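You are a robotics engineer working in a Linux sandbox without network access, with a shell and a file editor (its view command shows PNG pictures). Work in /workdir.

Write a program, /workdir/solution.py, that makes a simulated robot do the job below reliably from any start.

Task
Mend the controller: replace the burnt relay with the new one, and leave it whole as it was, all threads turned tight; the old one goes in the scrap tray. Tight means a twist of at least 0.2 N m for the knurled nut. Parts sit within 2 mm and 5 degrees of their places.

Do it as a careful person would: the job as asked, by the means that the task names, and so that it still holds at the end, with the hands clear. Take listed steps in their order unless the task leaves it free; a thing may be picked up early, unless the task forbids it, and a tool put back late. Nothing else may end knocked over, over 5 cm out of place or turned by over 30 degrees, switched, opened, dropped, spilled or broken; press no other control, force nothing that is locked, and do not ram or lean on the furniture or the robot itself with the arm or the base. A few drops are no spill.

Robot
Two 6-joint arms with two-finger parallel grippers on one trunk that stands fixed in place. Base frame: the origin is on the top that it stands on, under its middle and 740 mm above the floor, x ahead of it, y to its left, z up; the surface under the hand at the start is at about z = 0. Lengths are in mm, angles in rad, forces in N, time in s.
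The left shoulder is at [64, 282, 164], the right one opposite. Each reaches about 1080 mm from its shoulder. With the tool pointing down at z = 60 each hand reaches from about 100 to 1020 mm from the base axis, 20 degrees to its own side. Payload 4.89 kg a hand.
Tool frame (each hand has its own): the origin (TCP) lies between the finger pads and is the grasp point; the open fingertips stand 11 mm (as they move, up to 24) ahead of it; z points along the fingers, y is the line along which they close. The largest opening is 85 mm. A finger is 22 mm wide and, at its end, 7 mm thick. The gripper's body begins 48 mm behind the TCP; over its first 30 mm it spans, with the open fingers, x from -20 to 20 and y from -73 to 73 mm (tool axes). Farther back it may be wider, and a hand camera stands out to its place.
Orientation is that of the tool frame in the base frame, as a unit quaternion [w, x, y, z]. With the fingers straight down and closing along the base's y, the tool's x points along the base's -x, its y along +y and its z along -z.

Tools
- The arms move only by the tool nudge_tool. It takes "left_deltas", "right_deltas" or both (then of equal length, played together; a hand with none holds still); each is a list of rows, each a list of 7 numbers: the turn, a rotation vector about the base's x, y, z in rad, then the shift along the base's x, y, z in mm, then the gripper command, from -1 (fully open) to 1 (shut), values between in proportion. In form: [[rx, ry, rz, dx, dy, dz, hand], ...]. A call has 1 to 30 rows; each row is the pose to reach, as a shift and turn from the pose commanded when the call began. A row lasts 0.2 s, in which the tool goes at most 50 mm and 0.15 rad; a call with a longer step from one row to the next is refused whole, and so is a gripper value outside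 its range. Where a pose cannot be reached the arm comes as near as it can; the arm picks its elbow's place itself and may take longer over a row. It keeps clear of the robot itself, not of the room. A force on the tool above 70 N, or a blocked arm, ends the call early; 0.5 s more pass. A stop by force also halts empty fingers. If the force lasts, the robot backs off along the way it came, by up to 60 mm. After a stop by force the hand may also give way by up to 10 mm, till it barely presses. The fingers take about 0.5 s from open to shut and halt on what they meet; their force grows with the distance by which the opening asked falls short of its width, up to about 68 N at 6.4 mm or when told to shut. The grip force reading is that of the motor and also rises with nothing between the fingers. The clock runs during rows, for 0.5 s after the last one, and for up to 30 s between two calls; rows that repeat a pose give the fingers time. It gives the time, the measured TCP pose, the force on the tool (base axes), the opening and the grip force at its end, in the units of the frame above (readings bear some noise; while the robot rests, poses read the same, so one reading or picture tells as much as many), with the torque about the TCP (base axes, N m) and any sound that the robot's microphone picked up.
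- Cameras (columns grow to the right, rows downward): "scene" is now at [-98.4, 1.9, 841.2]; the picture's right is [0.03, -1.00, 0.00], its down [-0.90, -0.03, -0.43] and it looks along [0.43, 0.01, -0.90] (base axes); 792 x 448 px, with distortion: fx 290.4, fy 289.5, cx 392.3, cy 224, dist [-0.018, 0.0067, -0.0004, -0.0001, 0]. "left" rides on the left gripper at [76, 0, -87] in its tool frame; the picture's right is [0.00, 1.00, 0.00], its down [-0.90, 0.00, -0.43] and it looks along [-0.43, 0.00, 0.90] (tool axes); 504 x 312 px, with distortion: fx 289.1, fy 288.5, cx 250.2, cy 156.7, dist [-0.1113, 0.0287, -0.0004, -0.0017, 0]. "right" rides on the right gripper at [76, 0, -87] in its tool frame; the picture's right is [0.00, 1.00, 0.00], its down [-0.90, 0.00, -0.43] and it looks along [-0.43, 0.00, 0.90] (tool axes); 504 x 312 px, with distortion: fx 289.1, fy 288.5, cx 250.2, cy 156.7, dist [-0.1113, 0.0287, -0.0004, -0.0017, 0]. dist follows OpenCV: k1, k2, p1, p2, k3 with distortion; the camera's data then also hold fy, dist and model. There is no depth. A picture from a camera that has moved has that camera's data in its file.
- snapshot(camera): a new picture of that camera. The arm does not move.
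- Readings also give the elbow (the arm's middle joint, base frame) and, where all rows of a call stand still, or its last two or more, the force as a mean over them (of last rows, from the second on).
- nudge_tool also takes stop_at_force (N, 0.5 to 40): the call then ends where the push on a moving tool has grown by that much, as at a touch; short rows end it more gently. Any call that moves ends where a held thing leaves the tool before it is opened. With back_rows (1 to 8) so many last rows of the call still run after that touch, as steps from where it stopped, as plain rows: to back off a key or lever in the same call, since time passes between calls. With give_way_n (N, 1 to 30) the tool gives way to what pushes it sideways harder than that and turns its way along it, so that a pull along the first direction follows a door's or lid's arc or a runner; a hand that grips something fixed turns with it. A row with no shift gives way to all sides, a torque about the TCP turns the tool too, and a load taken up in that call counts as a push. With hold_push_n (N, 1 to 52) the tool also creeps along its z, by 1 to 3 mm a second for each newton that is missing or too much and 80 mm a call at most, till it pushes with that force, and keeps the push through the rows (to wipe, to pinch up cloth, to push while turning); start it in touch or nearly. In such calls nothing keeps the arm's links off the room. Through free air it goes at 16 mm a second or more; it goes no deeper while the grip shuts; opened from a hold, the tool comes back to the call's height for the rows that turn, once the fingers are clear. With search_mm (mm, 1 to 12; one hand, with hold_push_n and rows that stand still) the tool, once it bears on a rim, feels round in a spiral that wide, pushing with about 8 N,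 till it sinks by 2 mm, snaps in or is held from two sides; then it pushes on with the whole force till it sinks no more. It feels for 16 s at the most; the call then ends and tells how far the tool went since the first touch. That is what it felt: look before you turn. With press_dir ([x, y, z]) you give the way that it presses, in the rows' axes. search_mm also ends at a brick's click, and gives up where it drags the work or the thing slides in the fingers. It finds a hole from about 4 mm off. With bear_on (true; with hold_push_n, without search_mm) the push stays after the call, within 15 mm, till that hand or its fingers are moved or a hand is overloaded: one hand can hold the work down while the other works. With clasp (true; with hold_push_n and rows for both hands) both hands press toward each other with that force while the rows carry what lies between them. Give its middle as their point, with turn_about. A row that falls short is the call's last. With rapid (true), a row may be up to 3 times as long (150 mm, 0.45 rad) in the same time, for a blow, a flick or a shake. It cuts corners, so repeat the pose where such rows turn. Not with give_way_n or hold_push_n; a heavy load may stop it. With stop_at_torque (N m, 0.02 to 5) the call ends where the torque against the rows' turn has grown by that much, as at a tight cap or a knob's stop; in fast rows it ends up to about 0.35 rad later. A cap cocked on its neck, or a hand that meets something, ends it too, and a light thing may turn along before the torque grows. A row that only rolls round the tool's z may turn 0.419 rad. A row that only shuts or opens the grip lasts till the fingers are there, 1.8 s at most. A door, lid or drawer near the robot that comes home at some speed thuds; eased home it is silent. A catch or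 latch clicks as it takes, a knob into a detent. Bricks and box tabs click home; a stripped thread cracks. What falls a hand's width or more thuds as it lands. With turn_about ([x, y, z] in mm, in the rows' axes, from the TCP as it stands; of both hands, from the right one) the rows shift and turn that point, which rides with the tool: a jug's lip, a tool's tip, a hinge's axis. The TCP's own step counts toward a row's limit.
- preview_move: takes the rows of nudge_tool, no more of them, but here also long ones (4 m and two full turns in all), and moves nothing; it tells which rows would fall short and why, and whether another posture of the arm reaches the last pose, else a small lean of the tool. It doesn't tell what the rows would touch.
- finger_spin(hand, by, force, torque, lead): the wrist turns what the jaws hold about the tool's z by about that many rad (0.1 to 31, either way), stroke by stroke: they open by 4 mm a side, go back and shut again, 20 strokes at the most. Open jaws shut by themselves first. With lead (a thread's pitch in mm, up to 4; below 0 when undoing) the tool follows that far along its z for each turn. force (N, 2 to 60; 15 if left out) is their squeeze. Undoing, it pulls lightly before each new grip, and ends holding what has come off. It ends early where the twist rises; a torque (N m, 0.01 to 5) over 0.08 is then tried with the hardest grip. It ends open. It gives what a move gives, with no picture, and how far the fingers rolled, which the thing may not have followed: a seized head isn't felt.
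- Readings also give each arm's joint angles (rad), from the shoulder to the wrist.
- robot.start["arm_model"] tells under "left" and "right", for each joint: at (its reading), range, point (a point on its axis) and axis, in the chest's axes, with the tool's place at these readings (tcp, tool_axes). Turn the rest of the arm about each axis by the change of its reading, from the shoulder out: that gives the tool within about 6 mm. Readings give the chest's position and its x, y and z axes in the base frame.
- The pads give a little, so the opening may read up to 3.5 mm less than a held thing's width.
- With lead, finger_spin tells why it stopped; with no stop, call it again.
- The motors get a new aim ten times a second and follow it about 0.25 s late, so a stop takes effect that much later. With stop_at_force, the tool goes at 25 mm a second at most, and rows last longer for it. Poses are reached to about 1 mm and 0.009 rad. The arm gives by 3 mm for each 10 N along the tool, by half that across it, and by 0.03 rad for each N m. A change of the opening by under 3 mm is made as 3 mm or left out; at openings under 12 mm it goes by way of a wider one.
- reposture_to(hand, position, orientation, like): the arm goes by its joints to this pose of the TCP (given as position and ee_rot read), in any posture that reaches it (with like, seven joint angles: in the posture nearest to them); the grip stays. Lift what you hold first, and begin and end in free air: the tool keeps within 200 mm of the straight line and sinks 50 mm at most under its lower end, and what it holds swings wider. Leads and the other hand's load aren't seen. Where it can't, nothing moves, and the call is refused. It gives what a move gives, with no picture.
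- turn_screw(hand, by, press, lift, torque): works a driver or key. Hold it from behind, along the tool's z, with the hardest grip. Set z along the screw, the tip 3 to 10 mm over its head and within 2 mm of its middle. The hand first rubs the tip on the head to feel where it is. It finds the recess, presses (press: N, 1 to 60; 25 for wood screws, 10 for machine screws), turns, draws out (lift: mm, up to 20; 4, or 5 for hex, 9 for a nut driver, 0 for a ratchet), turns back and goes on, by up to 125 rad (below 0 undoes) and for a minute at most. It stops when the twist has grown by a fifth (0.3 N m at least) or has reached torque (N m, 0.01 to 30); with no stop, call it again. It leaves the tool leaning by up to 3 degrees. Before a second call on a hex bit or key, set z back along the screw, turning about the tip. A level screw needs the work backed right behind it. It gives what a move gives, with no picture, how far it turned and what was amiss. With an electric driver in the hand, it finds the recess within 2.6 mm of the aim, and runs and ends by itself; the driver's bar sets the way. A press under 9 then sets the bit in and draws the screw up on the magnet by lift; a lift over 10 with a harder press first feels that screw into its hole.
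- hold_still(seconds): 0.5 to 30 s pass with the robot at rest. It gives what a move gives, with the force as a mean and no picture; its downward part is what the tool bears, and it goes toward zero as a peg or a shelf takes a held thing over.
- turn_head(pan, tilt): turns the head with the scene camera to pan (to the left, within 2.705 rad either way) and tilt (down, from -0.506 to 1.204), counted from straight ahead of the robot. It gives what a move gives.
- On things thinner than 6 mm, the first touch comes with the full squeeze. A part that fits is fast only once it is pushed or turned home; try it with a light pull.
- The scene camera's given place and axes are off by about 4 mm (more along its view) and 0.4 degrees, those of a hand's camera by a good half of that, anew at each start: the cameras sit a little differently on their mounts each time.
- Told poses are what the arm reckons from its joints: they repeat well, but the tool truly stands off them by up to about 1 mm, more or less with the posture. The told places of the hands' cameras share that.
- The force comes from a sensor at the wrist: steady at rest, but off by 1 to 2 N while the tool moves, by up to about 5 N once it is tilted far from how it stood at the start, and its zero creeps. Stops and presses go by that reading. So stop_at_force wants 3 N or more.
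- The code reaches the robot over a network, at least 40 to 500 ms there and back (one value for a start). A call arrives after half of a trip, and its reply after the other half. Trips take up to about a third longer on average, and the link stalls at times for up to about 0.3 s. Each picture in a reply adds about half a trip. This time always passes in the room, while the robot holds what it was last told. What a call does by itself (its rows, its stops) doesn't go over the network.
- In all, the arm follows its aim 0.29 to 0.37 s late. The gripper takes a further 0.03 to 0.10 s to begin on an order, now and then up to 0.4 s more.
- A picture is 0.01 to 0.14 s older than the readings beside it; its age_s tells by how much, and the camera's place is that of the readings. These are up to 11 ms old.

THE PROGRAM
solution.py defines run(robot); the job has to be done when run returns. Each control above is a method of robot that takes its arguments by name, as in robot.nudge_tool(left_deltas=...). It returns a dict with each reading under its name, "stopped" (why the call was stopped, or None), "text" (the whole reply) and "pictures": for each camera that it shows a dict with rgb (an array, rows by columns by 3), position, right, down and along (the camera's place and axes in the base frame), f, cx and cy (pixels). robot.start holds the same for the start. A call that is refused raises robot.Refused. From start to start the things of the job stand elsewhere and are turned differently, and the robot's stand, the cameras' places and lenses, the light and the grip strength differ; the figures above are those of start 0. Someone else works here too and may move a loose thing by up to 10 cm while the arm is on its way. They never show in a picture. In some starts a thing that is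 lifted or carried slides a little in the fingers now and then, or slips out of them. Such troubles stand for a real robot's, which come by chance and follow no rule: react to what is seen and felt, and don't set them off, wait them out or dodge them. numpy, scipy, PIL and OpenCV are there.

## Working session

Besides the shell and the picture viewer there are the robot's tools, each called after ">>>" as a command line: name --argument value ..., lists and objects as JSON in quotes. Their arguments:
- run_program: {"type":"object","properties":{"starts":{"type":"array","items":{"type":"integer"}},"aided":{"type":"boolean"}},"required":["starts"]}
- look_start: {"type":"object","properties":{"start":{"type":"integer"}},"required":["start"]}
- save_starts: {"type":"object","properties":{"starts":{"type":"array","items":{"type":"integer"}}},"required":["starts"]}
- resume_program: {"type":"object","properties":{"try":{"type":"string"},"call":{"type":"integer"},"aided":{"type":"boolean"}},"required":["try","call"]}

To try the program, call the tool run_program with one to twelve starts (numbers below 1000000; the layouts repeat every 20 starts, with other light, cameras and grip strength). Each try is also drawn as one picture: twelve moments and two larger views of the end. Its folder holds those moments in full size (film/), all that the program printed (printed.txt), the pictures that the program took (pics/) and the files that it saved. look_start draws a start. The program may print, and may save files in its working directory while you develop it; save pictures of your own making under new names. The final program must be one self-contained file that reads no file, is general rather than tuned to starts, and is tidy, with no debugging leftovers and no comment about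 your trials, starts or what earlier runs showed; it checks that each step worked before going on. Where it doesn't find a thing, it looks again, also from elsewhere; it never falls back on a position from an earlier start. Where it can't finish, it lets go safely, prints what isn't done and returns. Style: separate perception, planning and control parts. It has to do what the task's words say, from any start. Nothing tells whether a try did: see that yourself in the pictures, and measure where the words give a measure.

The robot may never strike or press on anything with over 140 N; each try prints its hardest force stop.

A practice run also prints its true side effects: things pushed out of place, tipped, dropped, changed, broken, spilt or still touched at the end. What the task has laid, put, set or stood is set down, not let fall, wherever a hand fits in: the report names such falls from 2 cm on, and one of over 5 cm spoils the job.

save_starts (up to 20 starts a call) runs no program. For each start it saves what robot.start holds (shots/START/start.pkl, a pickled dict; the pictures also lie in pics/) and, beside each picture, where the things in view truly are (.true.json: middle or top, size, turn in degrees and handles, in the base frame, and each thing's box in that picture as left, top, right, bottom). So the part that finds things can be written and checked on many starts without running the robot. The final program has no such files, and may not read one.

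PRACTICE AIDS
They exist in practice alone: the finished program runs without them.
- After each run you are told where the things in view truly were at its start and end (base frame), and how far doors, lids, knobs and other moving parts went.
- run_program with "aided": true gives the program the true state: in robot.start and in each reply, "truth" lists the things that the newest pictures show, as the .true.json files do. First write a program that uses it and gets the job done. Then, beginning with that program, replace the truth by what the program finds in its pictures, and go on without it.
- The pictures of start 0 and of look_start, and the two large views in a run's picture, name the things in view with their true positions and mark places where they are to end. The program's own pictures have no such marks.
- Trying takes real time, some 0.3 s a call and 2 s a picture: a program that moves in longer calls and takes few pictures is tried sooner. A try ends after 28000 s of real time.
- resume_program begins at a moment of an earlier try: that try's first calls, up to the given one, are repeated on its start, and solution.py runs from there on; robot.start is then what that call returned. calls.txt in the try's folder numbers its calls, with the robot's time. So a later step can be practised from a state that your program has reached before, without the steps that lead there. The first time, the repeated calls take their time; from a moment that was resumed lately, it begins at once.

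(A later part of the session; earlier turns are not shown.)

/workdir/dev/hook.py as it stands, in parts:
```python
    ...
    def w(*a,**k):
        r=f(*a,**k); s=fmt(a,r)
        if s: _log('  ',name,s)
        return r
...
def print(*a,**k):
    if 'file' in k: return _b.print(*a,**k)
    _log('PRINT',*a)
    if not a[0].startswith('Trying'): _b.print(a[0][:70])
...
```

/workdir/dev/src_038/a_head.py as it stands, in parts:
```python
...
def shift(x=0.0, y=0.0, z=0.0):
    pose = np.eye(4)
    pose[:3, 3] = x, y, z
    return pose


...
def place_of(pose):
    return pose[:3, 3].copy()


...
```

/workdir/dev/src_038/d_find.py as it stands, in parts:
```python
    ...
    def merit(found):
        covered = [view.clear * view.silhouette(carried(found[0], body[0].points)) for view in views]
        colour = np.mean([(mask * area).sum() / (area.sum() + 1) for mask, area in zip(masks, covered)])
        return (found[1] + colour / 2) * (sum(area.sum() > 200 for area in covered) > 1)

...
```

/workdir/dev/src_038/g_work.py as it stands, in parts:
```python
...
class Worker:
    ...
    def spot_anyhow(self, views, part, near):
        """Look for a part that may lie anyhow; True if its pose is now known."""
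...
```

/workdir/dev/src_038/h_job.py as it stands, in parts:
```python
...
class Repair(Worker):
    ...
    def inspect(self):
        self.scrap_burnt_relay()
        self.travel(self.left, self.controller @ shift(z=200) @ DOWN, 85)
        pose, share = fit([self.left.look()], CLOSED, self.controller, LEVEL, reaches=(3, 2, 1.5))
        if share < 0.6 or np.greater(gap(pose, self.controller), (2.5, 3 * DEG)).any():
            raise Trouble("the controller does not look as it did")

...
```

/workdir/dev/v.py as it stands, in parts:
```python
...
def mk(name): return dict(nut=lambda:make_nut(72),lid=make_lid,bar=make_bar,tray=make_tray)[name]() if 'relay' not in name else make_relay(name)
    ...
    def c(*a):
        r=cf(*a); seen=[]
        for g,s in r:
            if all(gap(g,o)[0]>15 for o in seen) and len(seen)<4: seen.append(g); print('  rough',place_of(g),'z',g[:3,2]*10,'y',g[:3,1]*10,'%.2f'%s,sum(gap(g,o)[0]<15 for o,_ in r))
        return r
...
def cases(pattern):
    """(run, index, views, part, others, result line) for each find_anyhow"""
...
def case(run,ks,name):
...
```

```bash
cd /workdir; cat dev/src/h_job.py; cat dev/t28.py
```

```text
# ======================================================================================
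# The job
# ======================================================================================

TIGHTENING_TORQUE = 0.35
HOLDING_FORCE = 40.0
NUDGES = [np.eye(4), *(shift(*step) for step in circle(0.9, count=6)), turn(z=0.7 * DEG), turn(z=-0.7 * DEG),
          *(shift(*step) for step in circle(1.8, count=8))]


class Repair(Worker):

    def __init__(self, robot):
        self.nuts = [make_nut(y) for y in STUD_YS]
        self.lid, self.bar, self.tray = make_lid(), make_bar(), make_tray()
        self.relays = [make_relay("old relay", shift(0, y, RELAY_SEAT)) for y in SOCKET_YS]
        self.new, self.burnt = make_relay("new relay"), None
        super().__init__(robot, [*self.nuts, self.lid, self.bar, self.tray, *self.relays, self.new])
        self.bench.carve(View(robot.start["pictures"]["scene"]))

    def steps(self):
        return [("survey the controller", self.survey),
                ("stand the new relay on its pins", partial(self.stand_up, self.new)),
                *[("take off a nut", partial(self.take_off_nut, nut)) for nut in self.nuts],
                ("take off the lid", partial(self.take_off, self.lid)),
                ("take off the bar", partial(self.take_off, self.bar)),
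                ("find the burnt relay", self.find_burnt_relay),
                ("put the burnt relay in the tray", self.scrap_burnt_relay),
                ("plug in the new relay", self.plug_in_new_relay),
                ("put the bar back", partial(self.put_back, self.bar)),
                ("put the lid back", partial(self.put_back, self.lid)),
                *[("screw a nut tight", partial(self.screw_on, nut)) for nut in self.nuts],
                ("check the work", self.inspect)]

    @property
    def controller(self):
        return self.bench.controller

    def survey(self):
        """Find the controller, the tray and free mat, and learn from the lid how the left camera sits."""
        view = self.overview()
        rough = find_controller(view)
        for place in corners((300, 450), (0, 200, -200), [0]):
            if rough is None and (view := self.look_over(place)):
                rough = find_controller(view)
        if rough is None:
            raise Lost("the controller cannot be found")
        self.place_controller(rough)
        self.spot(view, self.tray, place_of(rough), 450)

        views = []
        self.travel(self.left, rough @ shift(z=220) @ DOWN, 44)
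        for yaw, height, back in ((-150, 190, -25), (-90, 200, 25), (0, 150, -25), (90, 150, 15), (90, 220, 10)):
            tool = rough @ shift(z=height) @ turn(z=yaw * DEG) @ DOWN @ shift(x=back)
            if self.left.arm.suits(tool):
                self.left.go(tool, rest=2)
                views.append(self.left.look())
        guesses = [rough] + [guess for guess in map(find_controller, views) if guess is not None]
        error, pose, share = max((fit_camera_mount(views, CLOSED, guess) for guess in guesses),
                                 key=lambda entry: entry[2])
        if share < 0.8:
            raise Trouble("the controller does not look as expected")
        self.left.mount_error = self.left.mount_error @ error
        self.place_controller(pose)
        for view in views:
            self.bench.carve(view.corrected(error))
        self.search(self.tray)
        self.look_from(lookouts(carried(pose, (0, 300, 0)), TALLEST + 30), [self.left])

    def place_controller(self, pose):
        self.bench.controller = pose
        self.bench.explain(pose, OPEN_CONTROLLER[0], 14)
        for part in self.bench.parts:
            if part.fitted:
                part.pose = pose @ part.seat

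    def measure_base(self):
        """The open base has some play in its nest: see where it stands now. Gives the view."""
        hand = self.left
        self.travel(hand, self.nearest(self.controller @ shift(z=135) @ turn(z=yaw) @ ACROSS @ shift(x=-12)
                                       for yaw in (0, np.pi)), 85)
        view = self.look(hand)
        pose, share = fit([view], BOARD, self.controller, LEVEL, reaches=(6, 3, 1.5))
        if share < 0.55:
            raise Trouble("the controller's board is not where it should be")
        self.place_controller(pose)
        return view

    def nearest(self, tools):
        """Of these poses, the one that the left wrist has to turn least for."""
        arm = self.left.arm
        return min(tools, key=lambda tool: abs(arm.roll(tool) - arm.roll(self.left.aim)) + 9 * (not arm.suits(tool)))

    @staticmethod
    def refine(view, part, pose):
        pose, share = fit([view], part.outlines, pose, LEVEL, reaches=(4, 3, 2, 1.5))
        if share < 0.55:
            raise Trouble(f"the {part.name} is not where it should be")
        part.pose = pose

    # ---- the nuts

    def over_nut(self, place, end):
        """The tool on a nut at that place, with the wrist wound up to one end (1 or -1) of its turn."""
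        arm = self.left.arm
        tool = shift(*place) @ shift(z=fingertip(NUT_WIDTH) - NUT_BITE) @ DOWN
        return tool @ turn(z=arm.roll(tool) - end * arm.roll_limit)

    def wind_to(self, end):
        """The turn that takes the left wrist to one end (1 or -1)."""
        return end * self.left.arm.roll_limit - self.left.arm.roll(self.left.aim)

    def reach_for_nut(self, nut, end):
        hand = self.left
        self.travel(hand, shift(z=45) @ self.over_nut(place_of(nut.pose), end), NUT_WIDTH + 11)
        self.refine(self.look(hand), nut, nut.pose)
        tool = self.over_nut(place_of(nut.pose), end)
        hand.settle(shift(z=16) @ tool, speed=150)
        if hand.feel(tool):
            raise Trouble("the fingers met something beside the nut")
        hand.settle(tool)

    def take_off_nut(self, nut):
        if nut.fitted:
            self.unscrew(nut)
            self.set_aside(self.left)

    def unscrew(self, nut):
        """Turn stroke by stroke, with a light tug after each, till the nut comes off in the hand."""
        hand = self.left
        self.reach_for_nut(nut, -1)
        for _ in range(12):
            slack = hand.force[2]
            hand.set_opening(NUT_WIDTH - 8)
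            if abs(hand.opening - NUT_WIDTH) > 3:
                raise Trouble("the fingers did not get the nut")
            angle = self.wind_to(1)
            rise = min(THREAD_PITCH * angle / (2 * np.pi), STUD_TOP + 7 - nut.pose[2, 3])
            nut.pose = shift(z=rise) @ nut.pose
            hand.roll(angle, rise, then=(2, 2, 2))
            if hand.force[2] > slack - 2.5:
                nut.pose = shift(z=2) @ nut.pose
                self.note_load(hand, nut)
                hand.move(shift(z=4) @ hand.aim, speed=20, rest=2)
                if hand.force[2] > slack - 2.5:
                    nut.fitted = False
                    return
                hand.load, nut.pose = None, shift(z=-2) @ nut.pose
                hand.move(shift(z=-4) @ hand.aim, speed=20)
            hand.move(shift(z=-2) @ hand.aim)
            hand.set_opening(NUT_WIDTH + 11)
            hand.roll(self.wind_to(-1), then=(0, 0))
        raise Trouble("the nut does not come off")

    def screw_on(self, nut):
        hand = self.left
        if nut.fitted:
            self.reach_for_nut(nut, 1)
        else:
            self.start_nut(nut)
        for _ in range(9):
            hand.set_opening(NUT_WIDTH + 11)
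            hand.roll(self.wind_to(1))
            hand.set_opening(NUT_WIDTH - 3.5)
            angle = self.wind_to(-1)
            sink = min(-THREAD_PITCH * angle / (2 * np.pi), nut.pose[2, 3] - NUT_SEAT)
            nut.pose = shift(z=-sink) @ nut.pose
            if hand.roll(angle, -sink, stop_at_torque=0.15) and nut.pose[2, 3] < NUT_SEAT + 2:
                break
        hand.set_opening(NUT_WIDTH + 11)
        hand.roll(-hand.arm.roll(hand.aim))
        stopped = self.link.call("finger_spin", hand=hand.side, by=12, force=25, torque=TIGHTENING_TORQUE,
                                 lead=THREAD_PITCH)
        hand.go(shift(z=45) @ hand.aim, speed=150, rest=1)
        if "torque asked" not in str(stopped):
            raise Trouble("the nut did not come tight")
        seat = self.controller @ nut.seat
        self.refine(self.look(hand), nut, seat)
        if gap(nut.pose, seat)[0] > 2:
            raise Trouble("the nut is not down on the lid")

    def start_nut(self, nut):
        """Set the nut on its stud and give it a first turn; a tug tells whether it has caught."""
        hand = self.left
        self.fetch(nut)
        perch = self.controller @ shift(*nut.seat[:2, 3], STUD_TOP + 7)
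        self.travel(hand, shift(z=14) @ self.over_nut(place_of(perch), 1))
        for offset in np.r_[np.zeros((1, 3)), circle(1.2, count=4)]:
            self.check_grip(hand)
            if length(hand.load_pose[:2, 3]) > 3.5 or abs(hand.load_pose[2, 2]) < np.cos(5 * DEG):
                break
            target = moved_to(self.over_nut(place_of(perch), 1) @ hand.load_pose, place_of(perch) + offset)
            tool = target @ inv(hand.load_pose)
            hand.settle(shift(z=3) @ tool)
            slack = hand.force[2]
            hand.feel(shift(z=-4) @ tool, 4, speed=5)
            hand.go(shift(z=-1.5) @ hand.aim)
            angle = self.wind_to(-1)
            hand.roll(angle, THREAD_PITCH * angle / (2 * np.pi), then=(3.5, 3.5, 3.5), axis=place_of(target))
            if hand.force[2] < slack - 2.5:
                hand.go(shift(z=-2) @ hand.aim)
                nut.fitted, nut.pose, hand.load = True, shift(z=-1.5) @ target, None
                hand.set_opening(NUT_WIDTH + 11)
                hand.settle(self.over_nut(place_of(nut.pose), -1))
                return
            hand.go(shift(z=10) @ hand.aim)
            hand.roll(self.wind_to(1))
        raise Trouble("the nut does not catch its thread")

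    # ---- the lid and the bar

    def grip_in_place(self, part):
        """Close the left hand on a part that sits in the controller."""
        def best_grasp():
            return self.nearest(tool for _, tool in grasps_from_above(part, part.grips[:1]))

        self.travel(self.left, best_grasp() @ shift(z=-HOVER), part.opening_for(best_grasp()))
        self.refine(self.look(self.left), part, part.pose)
        self.grasp(self.left, part, best_grasp())

    def take_off(self, part):
        if part.fitted:
            self.grip_in_place(part)
            self.lift(self.left)
            self.set_aside(self.left)

    def put_back(self, part):
        if part.fitted:
            return
        hand = self.left
        self.fetch(part)
        seat = self.controller @ part.seat
        clear = shift(z=STUD_TOP + 12 - part.lowest(seat))
        self.travel(hand, clear @ seat @ inv(hand.load_pose))
        if not self.thread_on_studs(seat):
            hand.feel(clear @ seat @ inv(hand.load_pose), 15)
            self.set_aside(hand)
            self.measure_base()
            raise Trouble(f"the {part.name} does not go over the studs")
        self.leave_seated(seat)

    def thread_on_studs(self, seat):
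        """Lower the held part till its holes have gone over the studs; True if it gets to its seat."""
        hand = self.left
        tips = STUD_TOP - seat[2, 3] - hand.load.hole_mouth
        for nudge in NUDGES:
            self.check_grip(hand)
            tool = seat @ nudge @ inv(hand.load_pose)
            hand.settle(shift(z=max(hand.aim[2, 3] - tool[2, 3], tips + 3)) @ tool)
            if hand.feel(shift(z=tips + 2) @ tool):
                return False
            if not hand.feel(shift(z=tips - 3) @ tool, 4, speed=4) or hand.pose[2, 3] < tool[2, 3] + tips - 2:
                hand.feel(shift(z=-3) @ tool, 14, speed=10)
                if hand.pose[2, 3] < tool[2, 3] + 0.28 * tips:
                    return True
            hand.settle(shift(z=tips + 8) @ tool, speed=25)
        return False

    def leave_seated(self, seat):
        """Let go of the part and see that it stays in its seat. Gives the view."""
        part = self.left.load
        part.fallen = True
        self.release(self.left, seat)
        view = self.look(self.left)
        pose, share = fit([view], part.outlines, seat, LEVEL, reaches=(4, 3, 2, 1.5))
        if share < 0.6 or np.greater(gap(pose, seat), (2, 3 * DEG)).any():
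            raise Trouble(f"the {part.name} does not seem to sit right")
        part.pose, part.fitted, part.fallen = pose, True, False
        return view

    # ---- the relays

    def find_burnt_relay(self):
        self.burnt, self.new.seat = find_burnt(self.measure_base(), self.relays)
        if self.burnt is None:
            raise Trouble("none of the relays looks burnt")

    def is_in_tray(self, part):
        return np.less(abs(place_of(inv(self.tray.pose) @ part.pose)), (36, 50, 18)).all()

    def scrap_burnt_relay(self):
        relay = self.burnt
        if relay.fitted:
            self.pull_burnt_relay()
        if not self.is_in_tray(relay):
            self.lay_in_tray(self.take(relay))
        view = self.look_over(place_of(self.tray.pose)) or self.overview()
        if not sees_in_tray(view, self.tray, relay):
            self.search(self.tray)
            relay.fallen = True
            raise Trouble("the burnt relay does not show in the tray")

    def lay_in_tray(self, hand):
        part, tray = hand.load, self.tray
        for _ in range(4):
            places = [(cost, part.resting(attitude, *tray.pose[:2, 3], TRAY_FLOOR) @ inv(hand.load_pose))
                      for cost, attitude in yawed(laid_flat(part, hand.pose, hand.load_pose))]
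            tool = self.choose(hand, places, part)
            if tool is None:
                break
            place = tool @ hand.load_pose
            self.travel(hand, shift(z=OVER_PLACE) @ tool)
            if sees_tray(self.check_grip(hand), tray):
                return self.set_down(hand, place)
            view = self.look_from(lookouts(place_of(tray.pose), 130), [hand])
            if view is None or not self.spot(view, tray, place_of(tray.pose), 150):
                break
        self.set_aside(hand)
        self.search(tray)
        raise Trouble(f"the {part.name} could not be taken to the tray")

    def pull_burnt_relay(self):
        """Pull with the left hand while the right one holds the base down; they lean apart."""
        hand, relay = self.left, self.burnt
        self.measure_base()
        here = self.controller @ shift(y=relay.seat[1, 3])
        pull = here @ shift(0, 2.5, 48.5) @ turn(x=-21 * DEG) @ turn(z=np.pi) @ ACROSS @ shift(z=-17)
        self.travel(hand, pull @ shift(z=-130), relay.size[0] + 8)
        with self.base_held_down(here) as press:
            hand.settle(pull @ shift(z=-28), speed=150)
            if hand.feel(pull):
                raise Trouble("the fingers met something beside the burnt relay")
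            slack = hand.force[2]
            self.close_on(hand, relay)
            for _ in range(25):
                press()
                hand.move(shift(z=3) @ hand.aim, speed=8, rest=2)
                strain = slack - hand.force[2]
                if strain < 4 and hand.pose[2, 3] > pull[2, 3] + 9:
                    relay.fitted = False
                    return
                if strain > 58:
                    break
            raise Trouble("the burnt relay does not come out")

    @contextlib.contextmanager
    def base_held_down(self, here):
        """The right hand's open fingers, astride the relays, press on the board beside this socket.

        Gives a function that renews the push.
        """
        def press():
            for _ in range(4):
                missing = HOLDING_FORCE - (right.force[2] - slack)
                if missing > 4:
                    right.move(shift(z=-missing / 3) @ right.aim, speed=12, rest=2)
            if gap(right.pose, hold)[0] > 7:
                raise Trouble("the right hand has slid off the base")

        left, right = self.left, self.right
        hold = here @ shift(0, -16, BOARD_Z) @ turn(x=34 * DEG) @ ACROSS @ shift(-11, 0, -fingertip(63))
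        way_in = [shift(*(back * here[:3, 1] + up * UP)) @ hold for back, up in ((-110, 130), (-30, 60), (-6, 25))]
        self.travel(right, way_in[0], 63, alone=False)
        try:
            right.go(*way_in, speed=120, rest=2)
            slack = right.force[2]
            if not right.lower_onto(hold, 5) or right.pose[2, 3] - hold[2, 3] > 5:
                raise Trouble("the right hand does not find the base")
            press()
            yield press
        finally:
            self.relax(left)
            right.move(way_in[-1], speed=60, rest=3)
            right.go(*way_in[::-1], speed=120)
            left.go(shift(z=32) @ left.aim, shift(z=32) @ left.aim @ shift(z=-25), speed=80)

    def stand_up(self, relay):
        """Find the relay and tip it over, a quarter turn at a time, till it is seen to stand on its pins."""
        hand = self.left
        for _ in range(6):
            self.recover(relay)
            if stands(relay):
                return
            self.fetch(relay, relay_grasps)
            tipped = turn(*-hand.pose[:3, 1] * np.pi / 2) @ hand.pose @ hand.load_pose
            self.set_aside(hand, None if stands(relay) else levelled(tipped), relay_grasps)
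        raise Trouble(f"the {relay.name} cannot be stood up")

    def plug_in_new_relay(self):
        relay = self.new
        self.measure_base()
        seat = self.controller @ relay.seat
        if relay.fitted:
            self.grip_in_place(relay)
            relay.fitted = False
            home = self.press_home(seat @ inv(self.left.load_pose))
        else:
            self.stand_up(relay)
            self.fetch(relay, relay_grasps)
            if not stands(relay):
                raise Trouble("the new relay has been knocked over")
            home = self.insert(seat)
        if not home:
            raise Trouble("the new relay does not go into its socket")
        self.leave_seated(seat)
        self.measure_base()

    def insert(self, seat):
        hand = self.left
        self.travel(hand, shift(z=48) @ seat @ inv(hand.load_pose))
        self.check_grip(hand)
        if hand.feel(shift(z=14) @ seat @ inv(hand.load_pose)):
            return False
        for nudge in NUDGES:
            tool = seat @ nudge @ inv(hand.load_pose)
            hand.settle(shift(z=14) @ tool)
            if self.press_home(tool):
                return True
        return False

    def press_home(self, tool):
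        """Push the held relay down to its seat; True if two of snap, depth and a light pull say so."""
        hand = self.left
        slack = hand.force[2]
        hand.feel(tool, 6, speed=6)
        if hand.pose[2, 3] - tool[2, 3] > 10:
            return False
        snapped, enough = False, 54.0
        for _ in range(16):
            push = hand.force[2] - slack
            if self.link.heard("snap"):
                snapped, enough = True, np.clip(push + 9, 28, enough)
            if push > enough:
                break
            hand.go(shift(z=-2.5) @ hand.aim, speed=8, rest=2)
        home = hand.pose
        hand.go(shift(z=2) @ home, speed=25, rest=2)
        signs = [snapped, home[2, 3] - tool[2, 3] < 1.2, hand.force[2] < slack - 2.5]
        hand.go(shift(z=-4) @ home, home, speed=15)
        return sum(signs) > 1

    # ---- mishaps and the end

    def recover(self, part):
        """Find a loose part, and lay it level on the mat unless it has dropped into place."""
        for _ in range(5):
            self.search(part)
            if not part.fallen or self.dropped_into_place(part):
                part.fallen = False
                return
            spot = place_of(inv(self.controller) @ part.pose)
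            if part in self.nuts and min(np.hypot(spot[0], spot[1] - y) for y in STUD_YS) < 2:
                self.unscrew(part)
            self.set_aside(self.take(part))
        raise Trouble(f"the {part.name} does not come to lie level")

    def dropped_into_place(self, part):
        if part in self.nuts or part.seat is None:
            return False
        off = inv(self.controller @ part.seat) @ part.pose
        end_for_end = part in (self.bar, self.burnt) and off[1, 1] < 0
        part.fitted = (length(off[:2, 3]) < 2.5 and off[2, 3] < 2 + part.legs
                       and length(turn_of(off @ turn(z=np.pi * end_for_end))) < 3 / max(part.size) + DEG)
        return part.fitted or part is self.burnt and self.is_in_tray(part)

    def tidy_up(self):
        self.empty_hands()
        for part in self.bench.parts:
            if part.fallen:
                self.recover(part)

    def inspect(self):
        self.scrap_burnt_relay()
        self.travel(self.left, self.controller @ shift(z=200) @ DOWN, 85)
        pose, share = fit([self.left.look()], CLOSED, self.controller, LEVEL, reaches=(3, 2, 1.5))
        if share < 0.6 or np.greater(gap(pose, self.controller), (2.5, 3 * DEG)).any():
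            raise Trouble("the controller does not look as it did")

    def withdraw(self):
        """Set down what is still held and take the hands clear of the work."""
        for action in (self.empty_hands, self.back_off, partial(self.rest, self.right), partial(self.rest, self.left)):
            with contextlib.suppress(Trouble):
                action()


def attempt(repair, step):
    """Do a step, starting it afresh from how things then lie when something goes wrong."""
    for tries_left in reversed(range(8)):
        try:
            repair.tidy_up()
            return step()
        except Trouble as trouble:
            repair.blame(trouble)
            with contextlib.suppress(Trouble):
                repair.back_off()
            if isinstance(trouble, Lost) or not tries_left:
                raise
            print(f"Trying again: {trouble}.")


def run(robot):
    repair = Repair(robot)
    steps = repair.steps()
    try:
        while steps:
            attempt(repair, steps[0][1])
            steps.pop(0)
    except Trouble as trouble:
        print(f"Giving up: {trouble}. Not done: {'; '.join(name for name, _ in steps)}.")
    else:
        print("The relay is replaced and the controller is closed and tight.")
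    repair.withdraw()
from v import *
import inspect,multiprocessing as mp
src=inspect.getsource(core.find_anyhow).replace("    return found[0] if merit(found) > 0.92 else None","    LAST[:]=found[0],found[1],merit(found)\n    return found[0]")
core.LAST=[]; exec(src,core.__dict__)
def one(c):
    r,n,ks,name,f,l=c
    try: V,q,w,t=case(r,ks,name)
    except Exception as e: return
    core.LAST[:]=[]; near=np.mean([place_of(v.tool) for v in V],0); ok=w.spot_anyhow(V,q,near)
    if not core.LAST: print(r,n,name.split()[-1],'none',t and t['centre'],flush=True); return
    p,s,m=core.LAST; e=length(place_of(p)-t['centre']) if t else 999
    print(r,n,name.split()[-1],'other' if not ok else 'true' if e<(14 if name=='lid' else 8) else 'false','%.2f %.2f'%(m,s),'%.0f'%e,place_of(p).round(),flush=True)
C=[c for c in cases('0[23]*') if c[0]>='026']
with mp.Pool(2) as P_: P_.map(one,C,1)
```

```bash
cd /workdir; sleep 560; wc -l /tmp/t28.txt
```

```text
116 /tmp/t28.txt
```

```bash
cd /workdir; sort -k3,3 -k4,4 -k5,5n /tmp/t28.txt
```

```text
029_start37 1 bar true 1.01 0.74 1 [371. 459.   6.]
037_start76 2 bar true 1.01 0.94 1 [319. 110.  63.]
036_start47 0 bar true 1.19 0.90 1 [193. -82.   6.]
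032_start52 18 bar true 1.20 0.92 0 [402. 112.   5.]
036_start61 0 bar true 1.21 0.94 0 [161. 190.   5.]
038_start83 0 bar true 1.21 0.92 0 [191. -80.   5.]
038_start84 0 bar true 1.22 0.94 1 [453. 271.   6.]
032_start52 19 bar true 1.24 0.96 0 [402. 112.   5.]
036_start58 0 lid true 1.20 0.93 9 [270.   9.  47.]
028_start31 0 lid true 1.21 0.94 10 [320. 110.  46.]
032_start44 2 lid true 1.25 0.99 10 [175. 119.  24.]
036_start52 0 lid true 1.25 0.99 9 [133. 175.  25.]
028_start23 0 lid true 1.26 0.98 10 [164. -85.  24.]
036_start52 1 lid true 1.26 0.99 9 [161. 134.  25.]
037_start62 1 lid true 1.26 0.99 9 [451. 444.  25.]
037_start76 1 lid true 1.26 1.00 10 [393. 474.  24.]
038_start83 2 nut false 1.01 0.83 999 [449.  14.   7.]
032_start52 20 nut false 1.19 0.96 999 [473. -22.   6.]
038_start73 6 nut other 0.98 0.98 362 [321. 181.  78.]
032_start54 0 nut true 0.89 0.87 2 [319. 185.   6.]
038_start73 4 nut true 0.89 0.71 1 [ 538. -102.   13.]
038_start73 5 nut true 0.94 0.76 6 [ 540. -108.   12.]
038_start73 2 nut true 0.96 0.77 2 [454.  37.  13.]
027_start2 0 nut true 0.97 0.87 1 [ 285. -141.    8.]
038_start83 3 nut true 0.99 0.83 1 [450.  -5.  12.]
027_start2 3 nut true 1.00 0.85 1 [ 285. -140.    8.]
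038_start73 1 nut true 1.01 0.82 1 [439.   1.   7.]
027_start2 1 nut true 1.03 0.87 1 [ 285. -140.    8.]
027_start2 2 nut true 1.03 0.87 1 [ 285. -140.    7.]
027_start2 4 nut true 1.03 0.88 1 [ 285. -140.    7.]
032_start47 2 nut true 1.04 0.86 1 [ 231. -108.    7.]
038_start82 1 nut true 1.04 0.84 1 [332. 241.  13.]
032_start48 0 nut true 1.06 0.94 3 [ 369. -200.    5.]
032_start44 0 nut true 1.07 0.95 1 [320. 183.  84.]
038_start83 1 nut true 1.09 0.86 1 [477. 156.   7.]
032_start52 21 nut true 1.10 0.89 1 [465. -19.  13.]
038_start73 3 nut true 1.10 0.91 1 [529. -83.   7.]
027_start2 5 nut true 1.11 0.91 1 [ 342. -182.    7.]
029_start28 0 nut true 1.11 0.91 1 [354. 165.  13.]
029_start28 1 nut true 1.11 0.93 1 [389. 165.   6.]
038_start83 4 nut true 1.11 0.94 1 [471. -44.   6.]
032_start52 22 nut true 1.12 0.95 1 [468. -42.   6.]
036_start47 1 nut true 1.12 0.91 1 [251.  79.   8.]
036_start61 1 nut true 1.12 0.93 1 [401.   2.   7.]
032_start47 1 nut true 1.13 0.89 1 [189. -85.   7.]
032_start54 1 nut true 1.13 0.91 1 [319. 185.   6.]
036_start47 2 nut true 1.13 0.88 1 [191.  82.   7.]
038_start82 2 nut true 1.13 0.90 1 [331. 246.   6.]
032_start44 1 nut true 1.15 0.94 2 [451. 120.   6.]
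038_start77 0 nut true 1.15 0.95 1 [173. 175.   6.]
038_start82 0 nut true 1.17 0.94 2 [282. 261.   6.]
032_start47 0 nut true 1.18 0.94 1 [318. -80.   7.]
036_start47 3 nut true 1.19 0.96 1 [452. 180.   7.]
032_start52 4 relay false 0.36 0.34 278 [ 65. -51.  46.]
033_start3 2 relay false 0.40 0.25 528 [ 147. -390.   30.]
032_start52 8 relay false 0.45 0.34 434 [ 693. -161.   80.]
033_start3 1 relay false 0.50 0.32 182 [499. 163.  65.]
032_start45 1 relay false 0.53 0.35 307 [41.  8. 15.]
035_start3 0 relay false 0.53 0.33 192 [504. 172.  58.]
033_start3 0 relay false 0.56 0.35 210 [517. 178.  42.]
038_start86 0 relay false 0.56 0.35 339 [63. 11. 77.]
036_start6 1 relay false 0.57 0.27 364 [24.  3. 75.]
036_start65 0 relay false 0.58 0.37 300 [48. 13. 25.]
033_start3 3 relay false 0.59 0.55 31 [321. 104. 131.]
038_start85 1 relay false 0.60 0.30 339 [-17.   8.  18.]
036_start65 1 relay false 0.61 0.31 325 [ 7.  9. 38.]
038_start85 0 relay false 0.63 0.48 308 [56.  1. 31.]
038_start86 1 relay false 0.63 0.34 390 [-30.   1.  14.]
032_start45 3 relay false 0.64 0.36 340 [ 10. -11.  34.]
033_start3 4 relay false 0.66 0.37 296 [ 58. -11.  96.]
038_start85 2 relay false 0.66 0.44 317 [21. 11. 55.]
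032_start45 0 relay false 0.67 0.39 307 [59. 11. 94.]
036_start65 2 relay false 0.67 0.37 325 [-7. 19. 46.]
036_start6 0 relay false 0.68 0.46 343 [61. 11. 96.]
032_start45 2 relay false 0.69 0.44 320 [56. -5. 82.]
032_start52 3 relay false 0.76 0.52 442 [ 589. -290.   66.]
032_start46 0 relay false 0.86 0.67 999 [ 30. -35.  17.]
032_start52 2 relay false 0.89 0.83 72 [297. 118.  13.]
032_start42 0 relay true 0.96 0.77 3 [438. 114.  24.]
032_start52 5 relay true 0.97 0.84 3 [320.  61.  52.]
032_start52 1 relay true 0.99 0.82 3 [320.  61.  52.]
032_start52 13 relay true 0.99 0.83 3 [320.  61.  52.]
037_start62 0 relay true 0.99 0.84 5 [319.  60.  47.]
032_start52 14 relay true 1.00 0.84 4 [320.  61.  53.]
032_start52 6 relay true 1.02 0.89 3 [320.  61.  52.]
029_start20 3 relay true 1.03 0.96 4 [ 409. -161.   21.]
032_start52 0 relay true 1.04 0.89 3 [320.  61.  52.]
032_start52 11 relay true 1.04 0.89 3 [320.  61.  52.]
032_start52 12 relay true 1.04 0.89 4 [320.  61.  52.]
032_start52 10 relay true 1.05 0.89 3 [320.  61.  52.]
032_start52 7 relay true 1.05 0.88 3 [320.  61.  52.]
038_start73 0 relay true 1.05 0.91 4 [451. -40.  21.]
032_start52 9 relay true 1.09 0.93 4 [320.  61.  53.]
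037_start76 0 relay true 1.09 0.90 4 [203. 162.  14.]
032_start20 0 relay true 1.11 0.90 4 [ 444. -110.   13.]
032_start52 15 relay true 1.11 0.97 4 [189. -80.  21.]
032_start52 16 relay true 1.11 0.97 4 [189. -80.  21.]
033_start10 0 relay true 1.13 0.91 5 [396.  52.  13.]
036_start56 0 relay true 1.14 0.96 4 [170. 120.  21.]
029_start37 0 relay true 1.15 0.91 4 [363. 257.  14.]
032_start52 17 relay true 1.16 0.96 4 [369. 356.  21.]
028_start33 0 relay true 1.18 0.93 5 [426. 100.  13.]
029_start20 0 relay true 1.21 0.96 5 [ 409. -100.   14.]
029_start20 1 relay true 1.21 0.96 5 [ 409. -100.   14.]
029_start20 2 relay true 1.21 0.96 5 [ 409. -100.   14.]
029_start28 2 relay true 1.21 0.94 4 [235. -83.  14.]
031_start28 0 relay true 1.22 0.95 4 [236. -83.  14.]
033_start8 0 relay true 1.22 0.97 4 [427. 150.  14.]
029_start28 3 relay true 1.23 0.96 4 [236. -83.  14.]
029_start28 5 relay true 1.23 0.96 4 [236. -83.  14.]
035_start3 1 relay true 1.23 0.97 4 [450. 160.  14.]
036_start55 0 relay true 1.23 0.96 5 [363. -19.  13.]
029_start28 4 relay true 1.24 0.97 4 [236. -83.  14.]
029_start28 6 relay true 1.24 0.97 4 [236. -83.  14.]
029_start28 7 relay true 1.24 0.97 4 [236. -83.  14.]
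029_start28 8 relay true 1.25 0.98 4 [236. -83.  14.]
```

```bash
cd /workdir/dev; cat v.py | head -80; cat t12.py; cat S V L
```

```text
import sys,pickle,glob,numpy as np,cv2
sys.path.insert(0,'/workdir/dev')
from core import *
import core
np.set_printoptions(precision=1,suppress=True,linewidth=200)
def P(T): return 'None' if T is None else '%s r%s'%(place_of(T),turn_of(T)/DEG)
def load(run,k):
    d=pickle.load(open(f'/workdir/runs/{run}/v{k:03d}.pkl' if k is not None else run,'rb'))
    d['pic']['rgb']=cv2.imdecode(d['png'],1)
    v=View(d['pic'],d['err'],d['tool'],d['opening']); v.d=d; v.raw=d['pic']['rgb']
    return v
def mk(name): return dict(nut=lambda:make_nut(72),lid=make_lid,bar=make_bar,tray=make_tray)[name]() if 'relay' not in name else make_relay(name)
def draw(v,items=(),s=1.5,gamma=0.8):
    im=cv2.resize((255*(v.raw/255.)**gamma).astype(np.uint8),None,fx=s,fy=s,interpolation=cv2.INTER_CUBIC)[...,::-1].copy()
    for outlines,pose,col in items:
        if pose is None: continue
        for o in outlines:
            pts,nr,found,seen=match_edges(v,o,pose,1.5)
            local=carried(inv(v.camera)@pose,o.points); fl=(local[:,:2]/np.maximum(local[:,2:],20)*300).astype(np.float32)
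            ring=cv2.convexHull(fl,returnPoints=False)[:,0]; q=o.points[ring]
            q=np.concatenate([np.linspace(a,b,8) for a,b in zip(q,np.roll(q,-1,0))])
            px=(v.project(carried(pose,q))+.5)*s-.5
            cv2.polylines(im,[(px*16).astype(np.int32)],True,col,1,cv2.LINE_AA,4)
            for f in found: cv2.circle(im,tuple(((f+.5)*s).astype(int)),1,(0,0,255),-1)
    return im
def out(ims,cols=2):
    h=max(i.shape[0] for i in ims); w=max(i.shape[1] for i in ims)
    ims=[cv2.copyMakeBorder(i,0,h-i.shape[0],0,w-i.shape[1],0) for i in ims]
    while len(ims)%cols: ims.append(0*ims[0])
    cv2.imwrite('/workdir/dev/out.png',np.vstack([np.hstack(ims[i:i+cols]) for i in range(0,len(ims),cols)]))
def pics(pattern,who):
    import re
    for log in sorted(glob.glob(f'/workdir/runs/{pattern}/log.txt')):
        run=log.split('/')[-2]
        for l in open(log):
            if l.startswith('P v') and re.search(who,l): yield run,int(l[3:6]),load(run,int(l[3:6]))
NAMES={'nut':'knurled nut','lid':'finned lid','bar':'hold-down bar','new relay':'new relay','burnt relay':'burnt relay','old relay':'burnt relay','tray':'scrap tray'}
def truth(d,name,near):
    c=[t for t in d['truth'] or [] if t['name']==NAMES[name] and 'centre' in t]
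    return min(c,key=lambda t:length(np.array(t['centre'])-near)) if c else None
def crop(v,items,at,r=45,s=3):
    im=draw(v,items,s); c=(v.project(at)*s).astype(int); r=int(r*s)
    im=cv2.copyMakeBorder(im,2000,2000,2000,2000,0); c=np.clip(c,-1500,2500)+2000
    return im[c[1]-r:c[1]+r,c[0]-r:c[0]+r].copy()
def explain(V,q,near,oth):
    cf,bf=core.colour_fits,core.best_fit
    def c(*a):
        r=cf(*a); seen=[]
        for g,s in r:
            if all(gap(g,o)[0]>15 for o in seen) and len(seen)<4: seen.append(g); print('  rough',place_of(g),'z',g[:3,2]*10,'y',g[:3,1]*10,'%.2f'%s,sum(gap(g,o)[0]<15 for o,_ in r))
        return r
    def b(*a,**k):
        r=bf(*a,**k); print('  best',place_of(r[0]),'z',r[0][:3,2]*10,'y',r[0][:3,1]*10,'%.2f'%r[1]); explain.best=r[0]; return r
    core.colour_fits,core.best_fit=c,b; explain.best=None
    try: return q.pose if oth.spot_anyhow(V,q,near) else None
    finally: core.colour_fits,core.best_fit=cf,bf
def cases(pattern):
    """(run, index, views, part, others, result line) for each find_anyhow"""
    for log in sorted(glob.glob(f'/workdir/runs/{pattern}/log.txt')):
        run=log.split('/')[-2]; ks=[]; n=0; first=False; tr={}
        for l in open(log):
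            if l.startswith('DROP'): first=True
            if l.startswith('P v'): ks=ks+[int(l[3:6])] if 'look_around' in l or 'look_from' in l else []
            if 'find_anyhow' in l and ks:
                name=l.split('find_anyhow ')[1].split(' [')[0].replace(' None\n',''); yield run,n,ks[-4:],name,first,l.strip(); n+=1; ks=[]; first=False
def case(run,ks,name):
    V=[load(run,k) for k in ks]; parts=[]
    for n,p,fi,fa in V[0].d['parts']: q=mk(n); q.pose,q.fitted,q.fallen=p,fi,fa; parts.append(q)
    q=([p for p in parts if p.name==name and p.fallen] or [p for p in parts if p.name==name and not p.fitted])[0]
    if q.legs and (name!='new relay' or not parts[3].fitted): q.seat=shift(z=45)
    if run<'026':
        for y in (-44,44): r=mk('old relay'); r.fitted=True; r.pose=V[0].d['controller']@shift(0,y,45); parts.append(r)
    w=Repair.__new__(Repair); w.bench=Bench(parts,(60,420),(60,-420)); w.bench.controller=V[0].d['controller']; w.bench.unknown=cv2.imdecode(V[-1].d['map'],-1).astype(float); w.bench.carve(V[-1])
    T=[t for v in V for t in v.d['truth'] or [] if t['name']==NAMES[name] and 'centre' in t]
    T=[t for t in T if all(length(np.array(t['centre'])-place_of(o.pose))>10 for o in parts if o is not q and o.name==name)]
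    return V,q,w,(T[-1] if T else None)
def worker(run,k):
    d=load(run,k).d; st=pickle.load(open('/workdir/shots/0/start.pkl','rb')); parts=[]
    for n,p,fi,fa in d['parts']: q=mk(n); q.pose,q.fitted,q.fallen=p,fi,fa; parts.append(q)
    class R: start=st
from v import *
C={(r,n):(ks,name) for r,n,ks,name,f,l in cases(sys.argv[1]+'*')}
ims=[]
for a in sys.argv[2:]:
    s,n,*z=a.split(':'); r=f'{sys.argv[1]}_start{s}'; V,q,w,t=case(r,*C[r,int(n)])
    print(a,q.name,t and (t['centre'],t['yaw'],t['tilt']))
    near=np.mean([place_of(v.tool) for v in V],0); f=explain(V,q,near,w); b=explain.best if f is None else f
    it=[(q.shell[:1],b,(255,0,255))]
    row=[crop(v,it,np.array(t['centre']) if t else place_of(b),float(z[0]),110/float(z[0])) if z else draw(v,it,0.7) for v in V]
    ims+=(row+[0*row[0]]*4)[:4]
out(ims,4)
import resource; print("maxrss MB",resource.getrusage(0).ru_maxrss//1024)
#!/usr/bin/env python3
import sys,glob,re,collections
for f in sorted(glob.glob(f'/workdir/runs/{sys.argv[1]}*/log.txt'),key=lambda f:int(re.search(r'start(\d+)',f).group(1))):
    L=open(f).read().split('\n'); c=collections.OrderedDict()
    for i,l in enumerate(L):
        if 'leant on' in l: k='LEANT '+re.search(r'(\w+ \w+) leant',l).group(1); c[k]=c.get(k,0)+1
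        if l.startswith('TROUBLE'):
            k=l[8:70].replace('the ','')
            if 'slipped' in l:
                m=re.match(r'C \S+ (\S+) . \[(.*?)\]',L[i+1]); k=k.replace(' out of fingers','')+' @'+(m.group(1)+' '+','.join('%.0f'%float(x) for x in m.group(2).split()) if m else '')
            c[k]=c.get(k,0)+1
    print(f.split('/')[-2][4:]+':','; '.join(k+(' x%d'%n if n>1 else '') for k,n in c.items()))
#!/bin/bash
# verification per try: last truth of relay and bar, finger_spin stop text
for d in $(ls -d /workdir/runs/$1*); do f=$d/log.txt
echo "$(basename $d) | $(grep 'T new relay' $f | tail -1 | cut -c16-60) | $(grep 'T hold-down bar' $f | tail -1| cut -c20-60) | $(grep -c 'torque asked' $f) | $(grep '^STEP' $f | tail -1 | awk '{print $5}')"; done
#!/bin/bash
# usage: L run_start pattern before after [nth]
f=/workdir/runs/$1/log.txt; n=$(grep -n -E "$2" $f | sed -n "${5:-1}p" | cut -d: -f1)
sed -n "$((n-($3)>0?n-($3):1)),$((n+($4)))p" $f | grep -v -E "^   T ${KEEP:+zzzz}" | sed -E 's/ +/ /g; s/\[ /[/g; s/ \]/]/g; s/\(the readings.*//; s/stopped in row . \(.* changed by as.*/TOUCH/' | cut -c1-${W:-170}
```

```bash
cd /workdir/dev; cat > t29.py <<'EOF'
from v import *
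import inspect,multiprocessing as mp
src=inspect.getsource(core.find_anyhow).replace("    return found[0] if merit(found) > 0.92 else None","    LAST[:]=found[0],found[1],merit(found)\n    return found[0]")
core.LAST=[]; exec(src,core.__dict__)
def one(c):
    (r,n,ks,name,f,l),what=c
    try: V,q,w,t=case(r,ks,name)
    except Exception as e: return
    q=mk(what); q.fitted=False; q.fallen=True; near=np.mean([place_of(v.tool) for v in V],0); q.pose=shift(*near[:2],100); w.bench.parts.append(q)
    core.LAST[:]=[]; ok=w.spot_anyhow(V,q,near)
    if not core.LAST: print(r,n,what,'none',flush=True); return
    p,s,m=core.LAST
    print(r,n,what,'other' if not ok else 'false','%.2f %.2f'%(m,s),place_of(p).round(),flush=True)
C=[c for c in cases('0[23]*') if c[0]>='026' and 'relay' in c[3] and (c[1]<2 or 'None' in c[5])]
C=[(c,'nut') for c in C]+[(c,'bar') for c in C[::3]]
print(len(C),flush=True)
with mp.Pool(2) as P_: P_.map(one,C,1)
EOF
timeout 570 python t29.py > /tmp/t29.txt 2>&1; sort -k3,3 -k4,4 -k5,5n /tmp/t29.txt
```

```text
66
032_start42 0 bar false 0.00 0.64 [288. -57.  45.]
032_start52 3 bar false 0.00 0.00 [320.  60.  63.]
032_start52 10 bar false 0.29 0.48 [316.  61.  66.]
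032_start52 13 bar false 0.32 0.51 [317.  61.  65.]
037_start76 0 bar false 0.35 0.36 [319. 119.  73.]
028_start33 0 bar false 0.38 0.58 [320. 113.  70.]
032_start52 0 bar false 0.39 0.47 [528.  52. 103.]
032_start52 6 bar false 0.46 0.64 [330.  67.  60.]
038_start85 1 bar false 0.55 0.56 [221.  77.  70.]
035_start3 1 bar false 0.61 0.50 [271.  -6.  45.]
029_start37 0 bar false 0.62 0.63 [321.  75.  68.]
033_start3 4 bar false 0.62 0.61 [320. 181.  66.]
038_start86 1 bar false 0.75 0.72 [270. 190.  77.]
033_start3 1 bar other 0.33 0.33 [320. 116.  67.]
036_start6 0 bar other 0.44 0.45 [272. 120.  58.]
032_start45 2 bar other 0.46 0.46 [219.  60.  71.]
036_start65 1 bar other 0.47 0.47 [220.  50.  67.]
032_start52 3 nut false 0.00 0.00 [319. 132.  78.]
032_start52 4 nut false 0.00 0.00 [319. 132.  78.]
032_start52 8 nut false 0.00 0.00 [319. 132.  78.]
036_start55 0 nut false 0.09 0.29 [328. -78.  98.]
036_start56 0 nut false 0.25 0.40 [327. 182.  71.]
036_start6 1 nut false 0.28 0.34 [366.  -6. 112.]
028_start33 0 nut false 0.34 0.54 [321. 181.  75.]
032_start52 11 nut false 0.43 0.43 [444. 132.  11.]
032_start52 0 nut false 0.47 0.45 [456. 137.   1.]
032_start52 1 nut false 0.47 0.42 [457. 120.   0.]
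032_start52 13 nut false 0.47 0.44 [453. 149.   6.]
032_start20 0 nut false 0.50 0.54 [423.  55. 106.]
032_start52 10 nut false 0.50 0.49 [453. 137.   6.]
032_start52 12 nut false 0.51 0.49 [456. 144.   2.]
037_start62 0 nut false 0.54 0.51 [291. -17.  20.]
032_start52 6 nut false 0.57 0.61 [314.  61.  71.]
032_start52 7 nut false 0.57 0.57 [321.  55.  62.]
032_start52 2 nut false 0.61 0.58 [449. 188.  14.]
038_start85 1 nut false 0.61 0.61 [375.  41. 106.]
032_start45 3 nut false 0.64 0.64 [369. -11. 108.]
031_start28 0 nut false 0.71 0.74 [ 438. -101.   94.]
032_start52 5 nut false 0.75 0.80 [337.   2.  18.]
029_start20 0 nut other 0.00 0.33 [269. 130.  77.]
029_start20 1 nut other 0.00 0.33 [269. 131.  78.]
032_start46 0 nut other 0.00 0.00 [270. 182.  78.]
033_start3 2 nut other 0.00 0.00 [320. 182.  78.]
033_start3 4 nut other 0.00 0.98 [318. 179.  81.]
038_start73 0 nut other 0.00 0.00 [320. 182.  78.]
038_start85 0 nut other 0.00 0.93 [220. 133.  77.]
038_start85 2 nut other 0.91 0.91 [220. 132.  77.]
029_start37 0 nut other 0.92 0.92 [320. 182.  78.]
033_start8 0 nut other 0.93 0.93 [270. 132.  78.]
032_start45 2 nut other 0.94 0.94 [220. 132.  78.]
038_start86 0 nut other 0.94 0.94 [271. 183.  78.]
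032_start45 0 nut other 0.96 0.96 [220. 132.  78.]
033_start3 0 nut other 0.96 0.96 [320. 182.  77.]
033_start3 1 nut other 0.96 0.96 [320. 182.  77.]
036_start6 0 nut other 0.96 0.96 [270. 184.  78.]
036_start65 2 nut other 0.96 0.96 [220. 132.  78.]
038_start86 1 nut other 0.96 0.95 [270.  38.  78.]
033_start3 3 nut other 0.97 0.97 [320. 182.  78.]
035_start3 0 nut other 0.97 0.97 [320. 182.  78.]
037_start76 0 nut other 0.97 0.97 [320. 182.  78.]
032_start42 0 nut other 0.98 0.99 [320. 133.  78.]
032_start45 1 nut other 0.98 0.98 [220. 133.  77.]
035_start3 1 nut other 0.98 0.98 [319. 181.  78.]
036_start65 0 nut other 0.98 0.99 [220. 132.  78.]
036_start65 1 nut other 0.98 0.98 [220. 133.  77.]
033_start10 0 nut other 0.99 0.99 [270. 132.  78.]
```

```bash
cd /workdir; dev/S 038; grep -n -E "^STEP|TROUBLE|find_anyhow|DROP" runs/038_start73/log.txt | cut -c1-150
```

```text
start73: nut slipped @travel<set_aside<take_off_nut 445,39,124; nut slipped @travel<start_nut<screw_on 516,-76,118; nut cannot be found
start77: fingers did not get nut
start78: nut does not come off
start79: 
start80: 
start81: 
start82: nut slipped @travel<set_aside<take_off_nut 324,185,124
start83: bar slipped @travel<put_back 195,-70,116; nut slipped @travel<start_nut<screw_on 448,140,133
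start84: fingers did not get bar
start85: lid does not go over studs; a move was stopped: stopped in row 7 (left hand): arm was 
start86: bar does not go over studs
start87: 
1:STEP survey 0.0 cpu 1
35:STEP stand_up 41.3 cpu 3
92:   find_anyhow new relay [451.2 -39.7  20.9] r[ -0.4  -0.9 173.7] tilt 1
93:STEP take_off_nut 123.9 cpu 19
146:STEP take_off_nut 249.8 cpu 19
192:TROUBLE the nut slipped out of the fingers
206:   find_anyhow nut [439.4   1.3   7.4] r[ 146.4 -102.2    0.2] tilt 179
234:   find_anyhow nut [454.4  36.9  13. ] r[-55.5 -84.3 -77.3] tilt 91
262:   find_anyhow nut [528.6 -83.5   6.6] r[  -1.7    1.6 -124. ] tilt 2
263:STEP take_off 483.4 cpu 37
286:STEP take_off 515.9 cpu 38
306:STEP find_burnt_relay 540.2 cpu 38
311:STEP scrap_burnt_relay 542.7 cpu 38
349:STEP plug_in_new_relay 612.0 cpu 39
396:STEP put_back 674.6 cpu 41
418:STEP put_back 702.8 cpu 42
441:STEP screw_on 732.5 cpu 43
495:STEP screw_on 845.7 cpu 44
505:TROUBLE the nut slipped out of the fingers
518:   find_anyhow nut None
533:   find_anyhow nut None
569:   find_anyhow nut [321.2 181.4  78. ] r[  -0.1   -1.3 -135.5] tilt 1
588:TROUBLE the nut cannot be found
```

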